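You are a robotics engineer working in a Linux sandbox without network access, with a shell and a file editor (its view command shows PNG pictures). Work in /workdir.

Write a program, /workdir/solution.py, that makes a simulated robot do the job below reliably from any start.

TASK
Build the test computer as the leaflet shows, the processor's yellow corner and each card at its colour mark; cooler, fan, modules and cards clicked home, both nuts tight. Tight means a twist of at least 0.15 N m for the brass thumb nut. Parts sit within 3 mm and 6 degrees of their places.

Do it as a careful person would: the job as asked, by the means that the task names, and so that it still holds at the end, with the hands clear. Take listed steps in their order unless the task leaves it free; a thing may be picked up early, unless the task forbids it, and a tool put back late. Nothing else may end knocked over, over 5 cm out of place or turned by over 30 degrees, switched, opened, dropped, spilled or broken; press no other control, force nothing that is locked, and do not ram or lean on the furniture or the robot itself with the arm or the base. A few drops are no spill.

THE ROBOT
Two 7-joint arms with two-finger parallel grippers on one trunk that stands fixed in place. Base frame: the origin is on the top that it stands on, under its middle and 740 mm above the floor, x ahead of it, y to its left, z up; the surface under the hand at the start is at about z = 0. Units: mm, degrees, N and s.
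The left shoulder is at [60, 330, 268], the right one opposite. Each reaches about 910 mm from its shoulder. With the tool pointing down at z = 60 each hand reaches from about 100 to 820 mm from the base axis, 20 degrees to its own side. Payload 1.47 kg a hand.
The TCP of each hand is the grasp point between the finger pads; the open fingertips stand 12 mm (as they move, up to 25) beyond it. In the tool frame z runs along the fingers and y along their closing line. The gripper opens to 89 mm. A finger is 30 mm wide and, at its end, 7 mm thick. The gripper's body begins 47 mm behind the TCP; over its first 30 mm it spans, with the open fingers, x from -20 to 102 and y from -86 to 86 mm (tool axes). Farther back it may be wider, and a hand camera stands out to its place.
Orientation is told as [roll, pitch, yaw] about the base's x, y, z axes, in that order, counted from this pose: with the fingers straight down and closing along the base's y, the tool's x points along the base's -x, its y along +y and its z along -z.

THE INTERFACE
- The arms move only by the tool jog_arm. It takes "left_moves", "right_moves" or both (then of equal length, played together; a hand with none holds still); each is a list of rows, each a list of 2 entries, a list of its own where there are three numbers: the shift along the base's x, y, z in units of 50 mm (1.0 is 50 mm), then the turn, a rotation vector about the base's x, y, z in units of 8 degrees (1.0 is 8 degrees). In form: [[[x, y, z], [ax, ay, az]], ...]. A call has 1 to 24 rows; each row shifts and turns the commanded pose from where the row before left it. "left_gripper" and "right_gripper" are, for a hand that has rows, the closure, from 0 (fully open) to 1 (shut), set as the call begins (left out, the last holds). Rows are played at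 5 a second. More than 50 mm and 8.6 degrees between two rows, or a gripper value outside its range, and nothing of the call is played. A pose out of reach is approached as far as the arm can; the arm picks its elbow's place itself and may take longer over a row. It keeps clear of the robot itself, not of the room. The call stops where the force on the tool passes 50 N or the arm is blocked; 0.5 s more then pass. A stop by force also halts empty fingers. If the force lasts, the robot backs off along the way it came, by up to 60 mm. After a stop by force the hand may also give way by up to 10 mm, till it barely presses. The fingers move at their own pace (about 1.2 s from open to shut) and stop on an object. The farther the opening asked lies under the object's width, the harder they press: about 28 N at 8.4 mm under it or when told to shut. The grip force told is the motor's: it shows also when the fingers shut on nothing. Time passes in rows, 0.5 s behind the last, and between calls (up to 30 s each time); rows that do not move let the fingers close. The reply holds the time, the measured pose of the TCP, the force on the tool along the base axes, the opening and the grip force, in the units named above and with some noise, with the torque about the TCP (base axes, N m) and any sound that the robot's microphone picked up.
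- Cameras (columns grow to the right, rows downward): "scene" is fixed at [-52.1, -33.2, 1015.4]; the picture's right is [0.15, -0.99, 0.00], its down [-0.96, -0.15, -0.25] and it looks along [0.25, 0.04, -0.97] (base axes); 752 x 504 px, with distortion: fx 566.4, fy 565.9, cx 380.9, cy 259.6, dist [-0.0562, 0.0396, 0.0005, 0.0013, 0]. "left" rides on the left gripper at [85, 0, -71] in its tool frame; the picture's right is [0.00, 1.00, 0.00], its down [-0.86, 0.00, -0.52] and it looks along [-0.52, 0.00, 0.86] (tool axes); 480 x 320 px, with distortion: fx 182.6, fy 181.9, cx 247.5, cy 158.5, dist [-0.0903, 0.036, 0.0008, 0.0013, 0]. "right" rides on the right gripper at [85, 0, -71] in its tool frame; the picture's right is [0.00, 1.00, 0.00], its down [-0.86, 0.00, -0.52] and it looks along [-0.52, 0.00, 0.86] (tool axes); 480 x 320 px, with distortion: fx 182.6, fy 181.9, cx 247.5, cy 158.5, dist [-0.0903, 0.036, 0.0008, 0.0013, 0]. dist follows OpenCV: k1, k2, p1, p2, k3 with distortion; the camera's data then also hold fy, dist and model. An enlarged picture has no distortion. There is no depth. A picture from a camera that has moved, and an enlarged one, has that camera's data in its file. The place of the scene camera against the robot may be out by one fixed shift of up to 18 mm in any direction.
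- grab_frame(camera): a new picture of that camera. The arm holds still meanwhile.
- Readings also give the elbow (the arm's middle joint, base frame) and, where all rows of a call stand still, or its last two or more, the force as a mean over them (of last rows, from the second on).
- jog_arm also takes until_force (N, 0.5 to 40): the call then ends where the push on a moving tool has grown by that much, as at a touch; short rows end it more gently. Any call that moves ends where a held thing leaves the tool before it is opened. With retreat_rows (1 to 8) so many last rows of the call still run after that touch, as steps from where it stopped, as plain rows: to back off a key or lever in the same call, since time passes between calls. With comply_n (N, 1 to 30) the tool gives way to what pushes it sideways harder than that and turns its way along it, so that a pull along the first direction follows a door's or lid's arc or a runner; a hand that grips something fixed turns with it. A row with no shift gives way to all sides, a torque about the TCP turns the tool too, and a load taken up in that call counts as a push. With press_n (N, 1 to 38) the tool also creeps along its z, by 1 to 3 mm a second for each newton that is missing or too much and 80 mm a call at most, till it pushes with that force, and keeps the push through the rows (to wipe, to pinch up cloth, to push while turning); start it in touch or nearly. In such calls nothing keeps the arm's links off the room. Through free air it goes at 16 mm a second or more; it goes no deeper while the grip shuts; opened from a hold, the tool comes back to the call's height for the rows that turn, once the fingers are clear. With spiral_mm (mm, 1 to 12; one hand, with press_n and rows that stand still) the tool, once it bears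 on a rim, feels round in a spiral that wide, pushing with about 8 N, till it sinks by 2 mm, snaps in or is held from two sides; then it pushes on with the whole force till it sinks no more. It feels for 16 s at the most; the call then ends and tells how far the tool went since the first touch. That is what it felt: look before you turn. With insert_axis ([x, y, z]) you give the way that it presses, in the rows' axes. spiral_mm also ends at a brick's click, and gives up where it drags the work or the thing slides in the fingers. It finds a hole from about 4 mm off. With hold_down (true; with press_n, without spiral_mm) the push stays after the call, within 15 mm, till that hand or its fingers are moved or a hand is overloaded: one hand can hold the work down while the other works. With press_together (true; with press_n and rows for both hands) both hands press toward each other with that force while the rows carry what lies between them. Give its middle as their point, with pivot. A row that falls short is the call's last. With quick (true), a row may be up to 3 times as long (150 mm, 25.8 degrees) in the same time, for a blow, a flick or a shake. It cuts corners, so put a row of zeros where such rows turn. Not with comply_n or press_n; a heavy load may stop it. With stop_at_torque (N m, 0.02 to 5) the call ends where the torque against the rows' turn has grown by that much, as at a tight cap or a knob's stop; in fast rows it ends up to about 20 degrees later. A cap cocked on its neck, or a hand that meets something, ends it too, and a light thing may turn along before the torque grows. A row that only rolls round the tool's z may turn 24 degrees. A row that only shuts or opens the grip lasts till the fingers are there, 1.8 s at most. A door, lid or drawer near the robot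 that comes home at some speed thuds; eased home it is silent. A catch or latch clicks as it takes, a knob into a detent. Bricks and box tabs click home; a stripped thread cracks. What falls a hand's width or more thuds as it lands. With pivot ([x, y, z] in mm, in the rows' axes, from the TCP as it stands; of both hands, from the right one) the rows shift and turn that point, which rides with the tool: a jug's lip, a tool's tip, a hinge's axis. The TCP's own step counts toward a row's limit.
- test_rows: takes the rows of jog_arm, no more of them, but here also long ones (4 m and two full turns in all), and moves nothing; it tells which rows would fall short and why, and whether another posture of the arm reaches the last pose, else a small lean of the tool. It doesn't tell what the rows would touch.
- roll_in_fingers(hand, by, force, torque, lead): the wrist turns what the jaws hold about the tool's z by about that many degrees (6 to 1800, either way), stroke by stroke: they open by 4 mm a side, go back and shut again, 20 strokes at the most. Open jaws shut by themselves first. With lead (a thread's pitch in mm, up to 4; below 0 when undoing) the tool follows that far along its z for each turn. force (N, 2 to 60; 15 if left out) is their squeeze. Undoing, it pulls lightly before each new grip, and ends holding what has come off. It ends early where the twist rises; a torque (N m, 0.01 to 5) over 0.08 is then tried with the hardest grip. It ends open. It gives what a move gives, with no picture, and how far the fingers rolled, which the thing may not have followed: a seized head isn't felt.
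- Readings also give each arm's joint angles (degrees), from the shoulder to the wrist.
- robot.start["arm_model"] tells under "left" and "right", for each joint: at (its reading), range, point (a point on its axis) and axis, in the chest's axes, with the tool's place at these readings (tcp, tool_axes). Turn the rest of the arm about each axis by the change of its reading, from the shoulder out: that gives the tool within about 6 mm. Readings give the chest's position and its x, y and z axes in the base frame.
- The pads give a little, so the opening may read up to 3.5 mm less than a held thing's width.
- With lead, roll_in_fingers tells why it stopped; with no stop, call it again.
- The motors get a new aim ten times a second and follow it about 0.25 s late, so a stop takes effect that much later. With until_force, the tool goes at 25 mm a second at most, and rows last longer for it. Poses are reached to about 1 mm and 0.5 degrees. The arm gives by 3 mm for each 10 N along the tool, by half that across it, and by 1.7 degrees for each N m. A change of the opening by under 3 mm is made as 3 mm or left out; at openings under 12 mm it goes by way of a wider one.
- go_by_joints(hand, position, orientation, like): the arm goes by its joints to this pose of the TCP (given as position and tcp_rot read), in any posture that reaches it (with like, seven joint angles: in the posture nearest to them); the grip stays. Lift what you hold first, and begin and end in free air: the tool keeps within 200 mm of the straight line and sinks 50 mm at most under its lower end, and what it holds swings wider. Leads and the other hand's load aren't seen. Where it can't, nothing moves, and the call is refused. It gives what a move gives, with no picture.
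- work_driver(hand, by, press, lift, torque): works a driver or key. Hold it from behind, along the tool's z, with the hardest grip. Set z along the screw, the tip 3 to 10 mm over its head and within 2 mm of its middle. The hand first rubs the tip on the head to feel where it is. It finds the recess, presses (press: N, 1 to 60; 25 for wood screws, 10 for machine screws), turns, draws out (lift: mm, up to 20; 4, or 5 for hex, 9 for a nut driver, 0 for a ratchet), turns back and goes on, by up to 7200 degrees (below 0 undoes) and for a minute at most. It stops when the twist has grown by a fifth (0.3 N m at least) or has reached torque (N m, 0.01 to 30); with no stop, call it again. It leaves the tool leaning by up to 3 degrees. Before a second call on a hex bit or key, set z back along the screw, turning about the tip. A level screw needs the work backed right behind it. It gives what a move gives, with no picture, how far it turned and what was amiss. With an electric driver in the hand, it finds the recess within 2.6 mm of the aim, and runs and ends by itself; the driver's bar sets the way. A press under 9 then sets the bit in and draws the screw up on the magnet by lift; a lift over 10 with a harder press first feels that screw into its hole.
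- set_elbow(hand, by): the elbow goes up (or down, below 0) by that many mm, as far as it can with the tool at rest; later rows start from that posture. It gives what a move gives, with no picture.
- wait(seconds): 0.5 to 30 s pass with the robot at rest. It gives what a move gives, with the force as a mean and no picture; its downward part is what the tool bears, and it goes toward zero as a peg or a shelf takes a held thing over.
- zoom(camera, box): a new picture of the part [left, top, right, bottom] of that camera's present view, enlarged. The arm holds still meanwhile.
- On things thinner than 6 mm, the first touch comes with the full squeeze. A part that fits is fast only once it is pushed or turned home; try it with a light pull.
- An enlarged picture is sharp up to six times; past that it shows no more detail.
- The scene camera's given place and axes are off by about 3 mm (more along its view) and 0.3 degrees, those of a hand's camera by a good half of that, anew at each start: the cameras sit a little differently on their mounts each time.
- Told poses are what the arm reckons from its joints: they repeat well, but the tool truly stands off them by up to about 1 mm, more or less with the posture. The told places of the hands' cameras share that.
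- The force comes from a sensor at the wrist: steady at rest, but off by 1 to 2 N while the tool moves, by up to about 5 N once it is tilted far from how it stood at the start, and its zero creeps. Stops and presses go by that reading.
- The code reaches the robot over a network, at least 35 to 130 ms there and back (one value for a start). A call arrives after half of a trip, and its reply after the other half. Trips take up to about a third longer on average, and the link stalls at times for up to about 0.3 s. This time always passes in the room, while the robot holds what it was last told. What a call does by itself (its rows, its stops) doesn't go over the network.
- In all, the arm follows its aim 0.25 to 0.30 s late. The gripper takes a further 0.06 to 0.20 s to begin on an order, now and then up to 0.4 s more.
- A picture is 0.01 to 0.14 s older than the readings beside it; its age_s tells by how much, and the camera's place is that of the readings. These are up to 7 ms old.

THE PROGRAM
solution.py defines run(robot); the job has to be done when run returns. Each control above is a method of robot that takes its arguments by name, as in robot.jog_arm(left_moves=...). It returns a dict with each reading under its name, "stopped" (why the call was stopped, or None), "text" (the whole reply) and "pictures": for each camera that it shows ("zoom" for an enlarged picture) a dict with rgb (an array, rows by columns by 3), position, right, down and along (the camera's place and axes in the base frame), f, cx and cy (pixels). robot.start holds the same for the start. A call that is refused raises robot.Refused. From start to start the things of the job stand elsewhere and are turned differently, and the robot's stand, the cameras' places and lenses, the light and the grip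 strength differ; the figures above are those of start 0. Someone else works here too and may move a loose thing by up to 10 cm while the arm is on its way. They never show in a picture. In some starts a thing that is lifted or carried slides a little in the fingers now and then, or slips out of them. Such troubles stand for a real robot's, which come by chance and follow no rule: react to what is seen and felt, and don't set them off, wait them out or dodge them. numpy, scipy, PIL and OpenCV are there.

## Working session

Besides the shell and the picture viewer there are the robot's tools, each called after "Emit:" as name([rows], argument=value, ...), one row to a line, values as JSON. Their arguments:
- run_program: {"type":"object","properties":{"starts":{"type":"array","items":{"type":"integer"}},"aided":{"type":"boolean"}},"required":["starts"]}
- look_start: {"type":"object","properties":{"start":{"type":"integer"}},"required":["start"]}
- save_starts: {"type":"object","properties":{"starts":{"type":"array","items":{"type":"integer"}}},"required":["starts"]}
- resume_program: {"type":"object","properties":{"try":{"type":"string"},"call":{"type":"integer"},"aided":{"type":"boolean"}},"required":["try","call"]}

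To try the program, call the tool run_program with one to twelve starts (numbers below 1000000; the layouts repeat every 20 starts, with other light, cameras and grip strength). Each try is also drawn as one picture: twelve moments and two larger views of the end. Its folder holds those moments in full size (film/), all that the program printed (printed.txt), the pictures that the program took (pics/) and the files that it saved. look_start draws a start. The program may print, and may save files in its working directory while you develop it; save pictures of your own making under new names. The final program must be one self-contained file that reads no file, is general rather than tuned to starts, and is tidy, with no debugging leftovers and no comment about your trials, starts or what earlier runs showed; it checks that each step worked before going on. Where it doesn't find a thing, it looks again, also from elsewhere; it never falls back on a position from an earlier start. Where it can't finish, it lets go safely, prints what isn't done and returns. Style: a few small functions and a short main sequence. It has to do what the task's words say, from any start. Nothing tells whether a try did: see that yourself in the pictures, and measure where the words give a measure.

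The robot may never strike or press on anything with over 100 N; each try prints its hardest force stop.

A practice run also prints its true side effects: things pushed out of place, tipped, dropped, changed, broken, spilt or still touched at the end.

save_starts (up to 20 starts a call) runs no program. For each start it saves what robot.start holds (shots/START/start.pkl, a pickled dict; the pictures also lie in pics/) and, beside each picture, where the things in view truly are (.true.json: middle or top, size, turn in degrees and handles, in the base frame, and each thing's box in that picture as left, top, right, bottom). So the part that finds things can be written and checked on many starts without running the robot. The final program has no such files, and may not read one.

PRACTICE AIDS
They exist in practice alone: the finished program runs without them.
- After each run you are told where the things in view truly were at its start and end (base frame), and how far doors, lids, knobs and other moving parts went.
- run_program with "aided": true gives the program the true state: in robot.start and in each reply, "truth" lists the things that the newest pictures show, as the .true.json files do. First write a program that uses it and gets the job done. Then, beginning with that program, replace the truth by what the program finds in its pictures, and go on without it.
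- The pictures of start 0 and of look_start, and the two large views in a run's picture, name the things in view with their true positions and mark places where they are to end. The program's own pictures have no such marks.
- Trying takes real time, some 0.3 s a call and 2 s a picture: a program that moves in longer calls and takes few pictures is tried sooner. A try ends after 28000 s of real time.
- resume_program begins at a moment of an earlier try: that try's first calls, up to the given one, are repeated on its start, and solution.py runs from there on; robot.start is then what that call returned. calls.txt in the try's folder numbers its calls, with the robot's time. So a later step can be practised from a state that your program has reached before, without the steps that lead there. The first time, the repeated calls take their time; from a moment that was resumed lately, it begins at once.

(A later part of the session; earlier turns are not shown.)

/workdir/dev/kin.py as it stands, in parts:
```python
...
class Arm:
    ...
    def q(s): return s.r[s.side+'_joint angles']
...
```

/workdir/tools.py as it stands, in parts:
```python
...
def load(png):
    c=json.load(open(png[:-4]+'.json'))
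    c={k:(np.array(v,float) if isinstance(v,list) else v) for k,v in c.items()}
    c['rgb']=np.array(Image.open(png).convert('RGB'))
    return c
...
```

View /workdir/v/a.png

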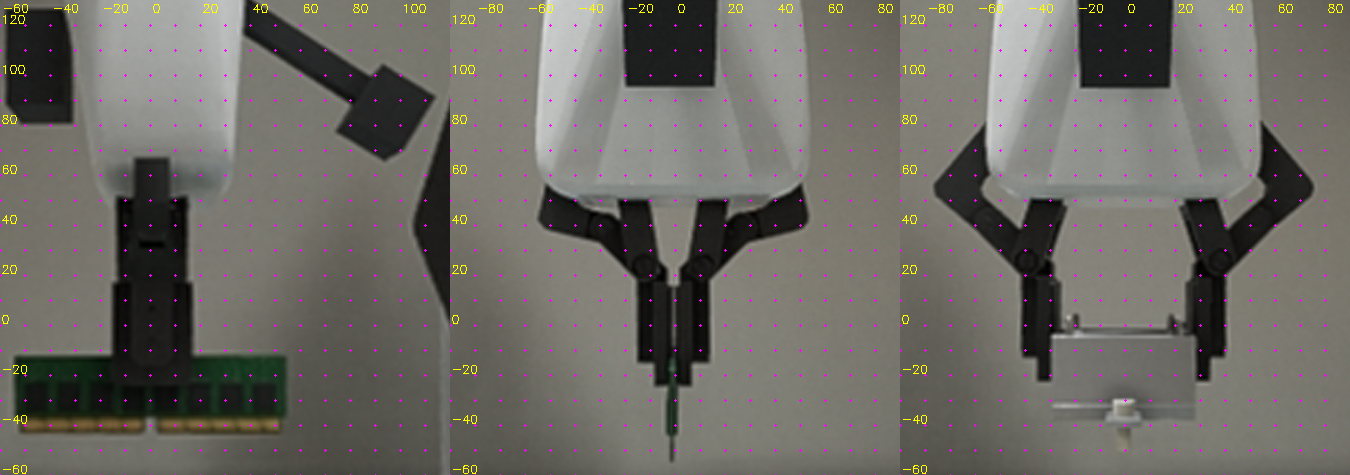

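```bash
mkdir -p /workdir/src; cd /workdir; cat > src/a_geometry.py <<'EOF'
"""Builds the test computer in the leaflet's order. Lengths are in mm, angles in degrees."""
import itertools

import cv2
import numpy as np
from scipy.ndimage import gaussian_filter1d
from scipy.spatial.transform import Rotation


class Trouble(Exception):
    """A step did not work."""


# ---------------------------------------------------------------- geometry

def frame(place=(0, 0, 0), turn=(0, 0, 0)):
    """A 4x4 pose from a position and a rotation vector."""
    pose = np.eye(4)
    pose[:3, :3] = Rotation.from_rotvec(np.array(turn, float), degrees=True).as_matrix()
    pose[:3, 3] = place
    return pose


def upright(x, y, z, yaw=0):
    return frame((x, y, z), (0, 0, yaw))


def raised(pose, height):
    return frame((0, 0, height)) @ pose


def apply(pose, points):
    return np.asarray(points, float) @ pose[:3, :3].T + pose[:3, 3]


def turn_between(first, second):
    return Rotation.from_matrix(second[:3, :3] @ first[:3, :3].T).as_rotvec(degrees=True)


def yaw_of(pose):
    return np.degrees(np.arctan2(pose[1, 0], pose[0, 0]))


def tilt_of(pose):
    return np.degrees(np.arccos(np.clip(pose[2, 2], -1, 1)))


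def unit(vectors):
    return vectors / np.maximum(np.linalg.norm(vectors, axis=-1, keepdims=True), 1e-9)


def box(x, y, z):
    """A box from its three spans, as a row of middle and half sizes."""
    spans = np.array([x, y, z], float)
    return np.r_[spans.mean(1), np.abs(spans[:, 1] - spans[:, 0]) / 2]


def skin(boxes, step):
    """Points spread over the faces of boxes."""
    points = []
    for row in boxes:
        axes = [np.linspace(-1, 1, int(np.ceil(2 * half / step)) + 1) for half in row[3:]]
        grid = np.stack(np.meshgrid(*axes), -1).reshape(-1, 3)
        points.append(row[:3] + row[3:] * grid[np.abs(grid).max(1) == 1])
    return np.concatenate(points)


def distance_to(solids, points):
    """Signed distance from each point to the nearest of solids, a list of (pose, boxes)."""
    nearest = np.full(points.shape[:-1], 1e3)
    for pose, boxes in solids:
        out = np.abs(apply(inv(pose), points)[..., None, :] - boxes[:, :3]) - boxes[:, 3:]
        distance = np.linalg.norm(np.maximum(out, 0), axis=-1) + np.minimum(out.max(-1), 0)
        nearest = np.minimum(nearest, distance.min(-1))
    return nearest


def hidden_by(solids, eye, points):
    """Which points the solids hide from an eye."""
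    hidden = np.zeros(len(points), bool)
    for pose, boxes in solids:
        origin = apply(inv(pose), eye) - boxes[:, :3]
        ray = (points - eye) @ pose[:3, :3]
        ray = np.where(np.abs(ray) < 1e-9, 1e-9, ray)[:, None]
        half = np.maximum(boxes[:, 3:] - 0.3, 0.05)
        ends = np.stack([(-half - origin) / ray, (half - origin) / ray])
        enter, leave = ends.min(0).max(-1), ends.max(0).min(-1)
        hidden |= ((enter < leave) & (enter < 1) & (leave > 0)).any(1)
    return hidden


inv = np.linalg.inv
DOWN = frame(turn=(0, 180, 0))

EOF
cat > src/c_arm.py <<'EOF'

# ---------------------------------------------------------------- the robot's shape and reach

def fingertip(gap):
    """How far the fingertips stand beyond the TCP at this opening."""
    return np.sqrt(55 ** 2 - (gap / 2 - 9) ** 2) - 29.8


def hand_boxes(gap):
    tip, boxes = fingertip(gap), []
    for side in (-1, 1):
        for half_x, inner, outer, low, high in ((15, 0, 7, 0, 41), (10, 7, 14, 9, 50), (15, 0, 22, 41, 72),
                                                (7, 22, 36, 52, 85), (7, 36, 50, 61, 95)):
            boxes.append(box((-half_x, half_x), side * (gap / 2 + np.array([inner, outer])), (tip - low, tip - high)))
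    return np.array(boxes + [box((-27, 27), (-52, 52), (-47, -150)), box((-52, -27), (-18, 18), (-78, -130)),
                             box((70, 106), (-14, 14), (-62, -100)), box((27, 70), (-7, 7), (-90, -125))])


def rod(link, start, end, radius, count=2):
    return [(link, *point, radius) for point in np.linspace(start, end, count)]


# Balls (link, x, y, z, radius) that fill the right arm as it points straight up; the left is its mirror image.
ARM_BALLS = np.array(
    rod(0, (0, 0, 40), (0, 0, 200), 50, 4) + rod(0, (0, -5, 268), (0, 20, 268), 52)
    + rod(1, (0, 80, 268), (0, 70, 370), 55) + rod(1, (0, 30, 410), (0, 0, 470), 50)
    + rod(2, (10, 0, 510), (52, 0, 561), 50) + rod(3, (52, -70, 561), (-15, -70, 575), 56)
    + rod(3, (-25, -45, 640), (-25, 0, 730), 52, 3) + rod(4, (-25, 20, 810), (-25, 55, 900), 42)
    + rod(5, (-25, 0, 903), (-101, 0, 903), 46) + rod(5, (-101, 0, 950), (-101, 0, 1000), 44)
    + rod(6, (-101, -22, 1060), (-101, 22, 1060), 40) + rod(6, (-189, 0, 1069), (-150, 0, 1042), 22)
    + rod(6, (-101, -45, 1105), (-101, 45, 1105), 28, 3) + rod(6, (-101, -15, 1155), (-101, 15, 1155), 22))
STAND_BALLS = np.array(rod(0, (0, 0, 30), (0, 0, 60), 50) + rod(0, (-60, 0, 90), (50, 0, 90), 33, 4)
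                       + rod(0, (2, 0, 120), (-70, 0, 450), 22, 10) + rod(0, (-70, 0, 480), (-120, 0, 900), 60, 7))
WALL_Y = -505


def ball_gaps(first, first_radii, second, second_radii):
    apart = np.linalg.norm(first[..., :, None, :] - second[..., None, :, :], axis=-1)
    return (apart - first_radii[:, None] - second_radii).min((-1, -2))


class Chain:
    """The kinematics of one arm, for many postures at once."""

    def __init__(self, start, side):
        model = start['arm_model'][side]
        self.mirror = 1 if side == 'right' else -1
        self.rest, self.limits = np.array(model['at']), np.array(model['range'])
        self.axes = unit(np.array(model['axis']))
        self.points = np.array(model['point']) + start['chest position']
        self.tcp = frame(np.array(model['tcp']) + start['chest position'])
        self.tcp[:3, :3] = np.array(model['tool_axes']).T
        self.owner, self.radii = ARM_BALLS[:, 0].astype(int), ARM_BALLS[:, 4]
        straight = ARM_BALLS[:, 1:4] * (1, self.mirror, 1) + (*self.points[0, :2], 0)
        back = inv(self.links(np.zeros((1, 7)))[0])
        self.centres = np.array([(*apply(back[link], point), 1) for link, point in zip(self.owner, straight)])

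    def links(self, joints):
        turns = (joints - self.rest)[..., None] * self.axes
        spins = Rotation.from_rotvec(turns.reshape(-1, 3), degrees=True).as_matrix().reshape(-1, 7, 3, 3)
        links = np.tile(np.eye(4), (len(joints), 7, 1, 1))
        links[..., :3, :3] = spins
        links[..., :3, 3] = self.points - np.einsum('nkij,kj->nki', spins, self.points)
        for k in range(1, 7):
            links[:, k] = links[:, k - 1] @ links[:, k]
        return links

    def tools(self, joints):
        return self.links(joints)[:, 6] @ self.tcp

    def balls(self, joints):
        return np.einsum('nkij,kj->nki', self.links(joints)[:, self.owner, :3], self.centres)

    def solve(self, goal, joints, rounds=30):
        """Takes each posture the shortest way to the goal; tells which got there."""
        joints = joints.copy()
        for _ in range(rounds):
            links = self.links(joints)
            tools = links[:, 6] @ self.tcp
            turn = Rotation.from_matrix(goal[:3, :3] @ tools[:, :3, :3].transpose(0, 2, 1)).as_rotvec()
            error = np.c_[(goal[:3, 3] - tools[:, :3, 3]) / 300, turn]
            axes = np.einsum('nkij,kj->nki', links[..., :3, :3], self.axes)
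            points = np.einsum('nkij,kj->nki', links[..., :3, :3], self.points) + links[..., :3, 3]
            slopes = np.concatenate([np.cross(axes, tools[:, None, :3, 3] - points) / 300, axes], -1)
            square = slopes.transpose(0, 2, 1) @ slopes + 3e-4 * np.eye(6)
            step = np.degrees(slopes @ np.linalg.solve(square, error[..., None]))[..., 0]
            joints += step * 25 / np.maximum(np.abs(step).max(1, keepdims=True), 25)
        return joints, np.abs(error).max(1) < 2e-3

    def postures(self, goal):
        """Elbow-up postures at the goal, with the wrist on any side of the tool."""
        out = goal[:2, 3] - self.points[0, :2]
        bearing = np.degrees(np.arctan2(out[1], out[0]))
        seeds = []
        for swivel, (roll, bend) in itertools.product(
                range(-60, 61, 15), ((0, 65), (60, 45), (-60, 45), (110, -20), (-110, -20), (160, -35), (-160, -35))):
            spin = self.mirror * (bearing - yaw_of(goal @ DOWN)) - roll
            seeds.append([self.mirror * bearing - swivel, -20, swivel, 130, roll, bend, spin % 360 - 180])
        joints, reached = self.solve(goal, np.array(seeds, float))
        joints[:, 4::2] = (joints[:, 4::2] + 180) % 360 - 180
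        return joints[reached & (np.abs(joints[:, 2]) < 100)]

    def slack(self, joints):
        """Degrees left before any joint's end."""
        return np.minimum(joints - self.limits[:, 0], self.limits[:, 1] - joints).min(1)

    def own_clearance(self, balls):
        """How far the arm keeps from itself and from the camera's stand."""
        low, high, hand = self.owner <= 1, self.owner >= 4, self.owner == 6
        middle = (self.owner == 2) | (self.owner == 3)
        return np.min([ball_gaps(balls[:, high], self.radii[high], balls[:, low], self.radii[low]),
                       ball_gaps(balls[:, hand], self.radii[hand], balls[:, middle], self.radii[middle]),
                       ball_gaps(balls, self.radii, STAND_BALLS[:, 1:4], STAND_BALLS[:, 4])], 0)

EOF
cat > dev/t1.py <<'EOF'
import pickle,time
exec(open('src/a_geometry.py').read()+open('src/c_arm.py').read())
np.set_printoptions(precision=0,suppress=True,linewidth=170)
st=pickle.load(open('shots/0/start.pkl','rb'))
C=Chain(st,'right')
print(C.tools(np.array([[9,-39,0,155,0,64,-11],[56.4,-41.7,-57.8,121.7,-34.7,85.1,-170.4],[-36.9,-55.1,65.8,122.4,48.5,88.9,103.7]]))[:,:3,3].round(1).tolist())
for p,yaw in (((138,-220,56),270),((138,-220,56),90),((203,-327,39),180),((203,-327,39),270),((225,-195,42),270),((188,-170,56),270),((166,-312,30),200),((330,0,50),270),((340,-330,60),180),((150,50,50),180),((247,207,135),180)):
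    G=upright(*p,yaw)@DOWN; t=time.time(); q=C.postures(G)
    b=C.balls(q); own=C.own_clearance(b); wall=(b[...,1]-C.radii).min(1)-WALL_Y; sl=C.slack(q)
    sc=np.minimum(np.minimum(own,wall),sl*3); i=np.argsort(-sc)
    print(p,yaw,len(q),'%.2fs'%(time.time()-t))
    for flip in (0,1):
        j=[k for k in i if (q[k,5]<10)==flip][:1]
        for k in j: print('    ',q[k],'own %d wall %d slack %d'%(own[k],wall[k],sl[k]))
EOF
python3 dev/t1.py
```

```text
[[330.7, -287.2, 201.3], [423.5, -470.0, 290.7], [300.0, -0.7, 249.7]]
(138, -220, 56) 270 63 0.02s
     [ 43. -92.  51. 193.  51.  84. -57.] own -42 wall -83 slack -11
     [ 124.  -30.  -49.  170.  142.  -37. -159.] own 33 wall 32 slack 11
(138, -220, 56) 90 63 0.02s
     [ 43. -92.  51. 193.  51.  84. 123.] own -42 wall -83 slack -11
     [ 99. -19. -33. 167. 160. -31.  -5.] own 9 wall 43 slack 14
(203, -327, 39) 180 63 0.02s
     [ -8. -73.  45. 193.  48.  64. -18.] own -36 wall 104 slack -11
     [  37.  -11.  -30.  165.  167.  -25. -161.] own 43 wall 23 slack 7
(203, -327, 39) 270 63 0.02s
     [  -8.  -73.   45.  193.   48.   64. -108.] own -36 wall 117 slack -11
     [ 37. -11. -29. 165. 168. -25. 109.] own 20 wall 24 slack 7
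(225, -195, 42) 270 61 0.02s
     [  7. -37.  49. 177.  46.  39. -80.] own 9 wall 100 slack 3
     [144. -11. -96. 152. 157. -29. 158.] own 102 wall 51 slack 16
(188, -170, 56) 270 63 0.02s
     [ 21. -45.  46. 178.  45.  46. -67.] own 8 wall 55 slack 2
     [ 145.  -29.  -76.  157.  133.  -40. -161.] own 102 wall 34 slack 14
(166, -312, 30) 200 36 0.02s
     [  34.  -14.  -17.  172.  169.  -23. -172.] own 8 wall 25 slack 2
(330, 0, 50) 270 53 0.02s
     [ 87.  13. -36. 138.  14.  33. -49.] own 174 wall 122 slack 43
     [  84.   43.  -49.  105. -139.  -52.  106.] own 112 wall 122 slack 35
(340, -330, 60) 180 57 0.02s
     [-61. -39.  71. 163.  54.  47. -39.] own 54 wall 101 slack 18
     [  50.   16.  -59.  138. -157.  -36.  154.] own 180 wall 50 slack 18
(150, 50, 50) 180 53 0.02s
     [ 86.   5.  -9. 145.   2.  30.  75.] own 39 wall 122 slack 35
     [ 37.  39.  56. 115. 137. -49. -63.] own 39 wall 118 slack 38
(247, 207, 135) 180 25 0.02s
     [ 76.  24.  -6. 101.   3.  55.  69.] own 126 wall 121 slack 80
```

```bash
cd /workdir; ls; ls src dev runs; cat src/a_geometry.py; cat src/c_arm.py
```

```text
dev
pics
runs
shots
solution.py
src
start0
tools.py
v
dev:
all14.pkl
all14b.pkl
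armviz.py
armviz2.py
armviz3.py
armviz4.py
ba.py
ch14.pkl
chip14.pkl
kin.py
m1.py
m2.py
m3.py
m4.py
m5.py
m6.py
m7.py
m8.py
meas.py
survey14.pkl
survey14b.pkl
t1.py

runs:
002_start3
003_start14
004_start14
005_start14
006_start14
007_start14
008_start14

src:
a_geometry.py
c_arm.py
"""Builds the test computer in the leaflet's order. Lengths are in mm, angles in degrees."""
import itertools

import cv2
import numpy as np
from scipy.ndimage import gaussian_filter1d
from scipy.spatial.transform import Rotation


class Trouble(Exception):
    """A step did not work."""


# ---------------------------------------------------------------- geometry

def frame(place=(0, 0, 0), turn=(0, 0, 0)):
    """A 4x4 pose from a position and a rotation vector."""
    pose = np.eye(4)
    pose[:3, :3] = Rotation.from_rotvec(np.array(turn, float), degrees=True).as_matrix()
    pose[:3, 3] = place
    return pose


def upright(x, y, z, yaw=0):
    return frame((x, y, z), (0, 0, yaw))


def raised(pose, height):
    return frame((0, 0, height)) @ pose


def apply(pose, points):
    return np.asarray(points, float) @ pose[:3, :3].T + pose[:3, 3]


def turn_between(first, second):
    return Rotation.from_matrix(second[:3, :3] @ first[:3, :3].T).as_rotvec(degrees=True)


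def yaw_of(pose):
    return np.degrees(np.arctan2(pose[1, 0], pose[0, 0]))


def tilt_of(pose):
    return np.degrees(np.arccos(np.clip(pose[2, 2], -1, 1)))


def unit(vectors):
    return vectors / np.maximum(np.linalg.norm(vectors, axis=-1, keepdims=True), 1e-9)


def box(x, y, z):
    """A box from its three spans, as a row of middle and half sizes."""
    spans = np.array([x, y, z], float)
    return np.r_[spans.mean(1), np.abs(spans[:, 1] - spans[:, 0]) / 2]


def skin(boxes, step):
    """Points spread over the faces of boxes."""
    points = []
    for row in boxes:
        axes = [np.linspace(-1, 1, int(np.ceil(2 * half / step)) + 1) for half in row[3:]]
        grid = np.stack(np.meshgrid(*axes), -1).reshape(-1, 3)
        points.append(row[:3] + row[3:] * grid[np.abs(grid).max(1) == 1])
    return np.concatenate(points)


def distance_to(solids, points):
    """Signed distance from each point to the nearest of solids, a list of (pose, boxes)."""
    nearest = np.full(points.shape[:-1], 1e3)
    for pose, boxes in solids:
        out = np.abs(apply(inv(pose), points)[..., None, :] - boxes[:, :3]) - boxes[:, 3:]
        distance = np.linalg.norm(np.maximum(out, 0), axis=-1) + np.minimum(out.max(-1), 0)
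        nearest = np.minimum(nearest, distance.min(-1))
    return nearest


def hidden_by(solids, eye, points):
    """Which points the solids hide from an eye."""
    hidden = np.zeros(len(points), bool)
    for pose, boxes in solids:
        origin = apply(inv(pose), eye) - boxes[:, :3]
        ray = (points - eye) @ pose[:3, :3]
        ray = np.where(np.abs(ray) < 1e-9, 1e-9, ray)[:, None]
        half = np.maximum(boxes[:, 3:] - 0.3, 0.05)
        ends = np.stack([(-half - origin) / ray, (half - origin) / ray])
        enter, leave = ends.min(0).max(-1), ends.max(0).min(-1)
        hidden |= ((enter < leave) & (enter < 1) & (leave > 0)).any(1)
    return hidden


inv = np.linalg.inv
DOWN = frame(turn=(0, 180, 0))


# ---------------------------------------------------------------- the robot's shape and reach

def fingertip(gap):
    """How far the fingertips stand beyond the TCP at this opening."""
    return np.sqrt(55 ** 2 - (gap / 2 - 9) ** 2) - 29.8


def hand_boxes(gap):
    tip, boxes = fingertip(gap), []
    for side in (-1, 1):
        for half_x, inner, outer, low, high in ((15, 0, 7, 0, 41), (10, 7, 14, 9, 50), (15, 0, 22, 41, 72),
                                                (7, 22, 36, 52, 85), (7, 36, 50, 61, 95)):
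            boxes.append(box((-half_x, half_x), side * (gap / 2 + np.array([inner, outer])), (tip - low, tip - high)))
    return np.array(boxes + [box((-27, 27), (-52, 52), (-47, -150)), box((-52, -27), (-18, 18), (-78, -130)),
                             box((70, 106), (-14, 14), (-62, -100)), box((27, 70), (-7, 7), (-90, -125))])


def rod(link, start, end, radius, count=2):
    return [(link, *point, radius) for point in np.linspace(start, end, count)]


# Balls (link, x, y, z, radius) that fill the right arm as it points straight up; the left is its mirror image.
ARM_BALLS = np.array(
    rod(0, (0, 0, 40), (0, 0, 200), 50, 4) + rod(0, (0, -5, 268), (0, 20, 268), 52)
    + rod(1, (0, 80, 268), (0, 70, 370), 55) + rod(1, (0, 30, 410), (0, 0, 470), 50)
    + rod(2, (10, 0, 510), (52, 0, 561), 50) + rod(3, (52, -70, 561), (-15, -70, 575), 56)
    + rod(3, (-25, -45, 640), (-25, 0, 730), 52, 3) + rod(4, (-25, 20, 810), (-25, 55, 900), 42)
    + rod(5, (-25, 0, 903), (-101, 0, 903), 46) + rod(5, (-101, 0, 950), (-101, 0, 1000), 44)
    + rod(6, (-101, -22, 1060), (-101, 22, 1060), 40) + rod(6, (-189, 0, 1069), (-150, 0, 1042), 22)
    + rod(6, (-101, -45, 1105), (-101, 45, 1105), 28, 3) + rod(6, (-101, -15, 1155), (-101, 15, 1155), 22))
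STAND_BALLS = np.array(rod(0, (0, 0, 30), (0, 0, 60), 50) + rod(0, (-60, 0, 90), (50, 0, 90), 33, 4)
                       + rod(0, (2, 0, 120), (-70, 0, 450), 22, 10) + rod(0, (-70, 0, 480), (-120, 0, 900), 60, 7))
WALL_Y = -505


def ball_gaps(first, first_radii, second, second_radii):
    apart = np.linalg.norm(first[..., :, None, :] - second[..., None, :, :], axis=-1)
    return (apart - first_radii[:, None] - second_radii).min((-1, -2))


class Chain:
    """The kinematics of one arm, for many postures at once."""

    def __init__(self, start, side):
        model = start['arm_model'][side]
        self.mirror = 1 if side == 'right' else -1
        self.rest, self.limits = np.array(model['at']), np.array(model['range'])
        self.axes = unit(np.array(model['axis']))
        self.points = np.array(model['point']) + start['chest position']
        self.tcp = frame(np.array(model['tcp']) + start['chest position'])
        self.tcp[:3, :3] = np.array(model['tool_axes']).T
        self.owner, self.radii = ARM_BALLS[:, 0].astype(int), ARM_BALLS[:, 4]
        straight = ARM_BALLS[:, 1:4] * (1, self.mirror, 1) + (*self.points[0, :2], 0)
        back = inv(self.links(np.zeros((1, 7)))[0])
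        self.centres = np.array([(*apply(back[link], point), 1) for link, point in zip(self.owner, straight)])

    def links(self, joints):
        turns = (joints - self.rest)[..., None] * self.axes
        spins = Rotation.from_rotvec(turns.reshape(-1, 3), degrees=True).as_matrix().reshape(-1, 7, 3, 3)
        links = np.tile(np.eye(4), (len(joints), 7, 1, 1))
        links[..., :3, :3] = spins
        links[..., :3, 3] = self.points - np.einsum('nkij,kj->nki', spins, self.points)
        for k in range(1, 7):
            links[:, k] = links[:, k - 1] @ links[:, k]
        return links

    def tools(self, joints):
        return self.links(joints)[:, 6] @ self.tcp

    def balls(self, joints):
        return np.einsum('nkij,kj->nki', self.links(joints)[:, self.owner, :3], self.centres)

    def solve(self, goal, joints, rounds=30):
        """Takes each posture the shortest way to the goal; tells which got there."""
        joints = joints.copy()
        for _ in range(rounds):
            links = self.links(joints)
            tools = links[:, 6] @ self.tcp
            turn = Rotation.from_matrix(goal[:3, :3] @ tools[:, :3, :3].transpose(0, 2, 1)).as_rotvec()
            error = np.c_[(goal[:3, 3] - tools[:, :3, 3]) / 300, turn]
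            axes = np.einsum('nkij,kj->nki', links[..., :3, :3], self.axes)
            points = np.einsum('nkij,kj->nki', links[..., :3, :3], self.points) + links[..., :3, 3]
            slopes = np.concatenate([np.cross(axes, tools[:, None, :3, 3] - points) / 300, axes], -1)
            square = slopes.transpose(0, 2, 1) @ slopes + 3e-4 * np.eye(6)
            step = np.degrees(slopes @ np.linalg.solve(square, error[..., None]))[..., 0]
            joints += step * 25 / np.maximum(np.abs(step).max(1, keepdims=True), 25)
        return joints, np.abs(error).max(1) < 2e-3

    def postures(self, goal):
        """Elbow-up postures at the goal, with the wrist on any side of the tool."""
        out = goal[:2, 3] - self.points[0, :2]
        bearing = np.degrees(np.arctan2(out[1], out[0]))
        seeds = []
        for swivel, (roll, bend) in itertools.product(
                range(-60, 61, 15), ((0, 65), (60, 45), (-60, 45), (110, -20), (-110, -20), (160, -35), (-160, -35))):
            spin = self.mirror * (bearing - yaw_of(goal @ DOWN)) - roll
            seeds.append([self.mirror * bearing - swivel, -20, swivel, 130, roll, bend, spin % 360 - 180])
        joints, reached = self.solve(goal, np.array(seeds, float))
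        joints[:, 4::2] = (joints[:, 4::2] + 180) % 360 - 180
        return joints[reached & (np.abs(joints[:, 2]) < 100)]

    def slack(self, joints):
        """Degrees left before any joint's end."""
        return np.minimum(joints - self.limits[:, 0], self.limits[:, 1] - joints).min(1)

    def own_clearance(self, balls):
        """How far the arm keeps from itself and from the camera's stand."""
        low, high, hand = self.owner <= 1, self.owner >= 4, self.owner == 6
        middle = (self.owner == 2) | (self.owner == 3)
        return np.min([ball_gaps(balls[:, high], self.radii[high], balls[:, low], self.radii[low]),
                       ball_gaps(balls[:, hand], self.radii[hand], balls[:, middle], self.radii[middle]),
                       ball_gaps(balls, self.radii, STAND_BALLS[:, 1:4], STAND_BALLS[:, 4])], 0)
```

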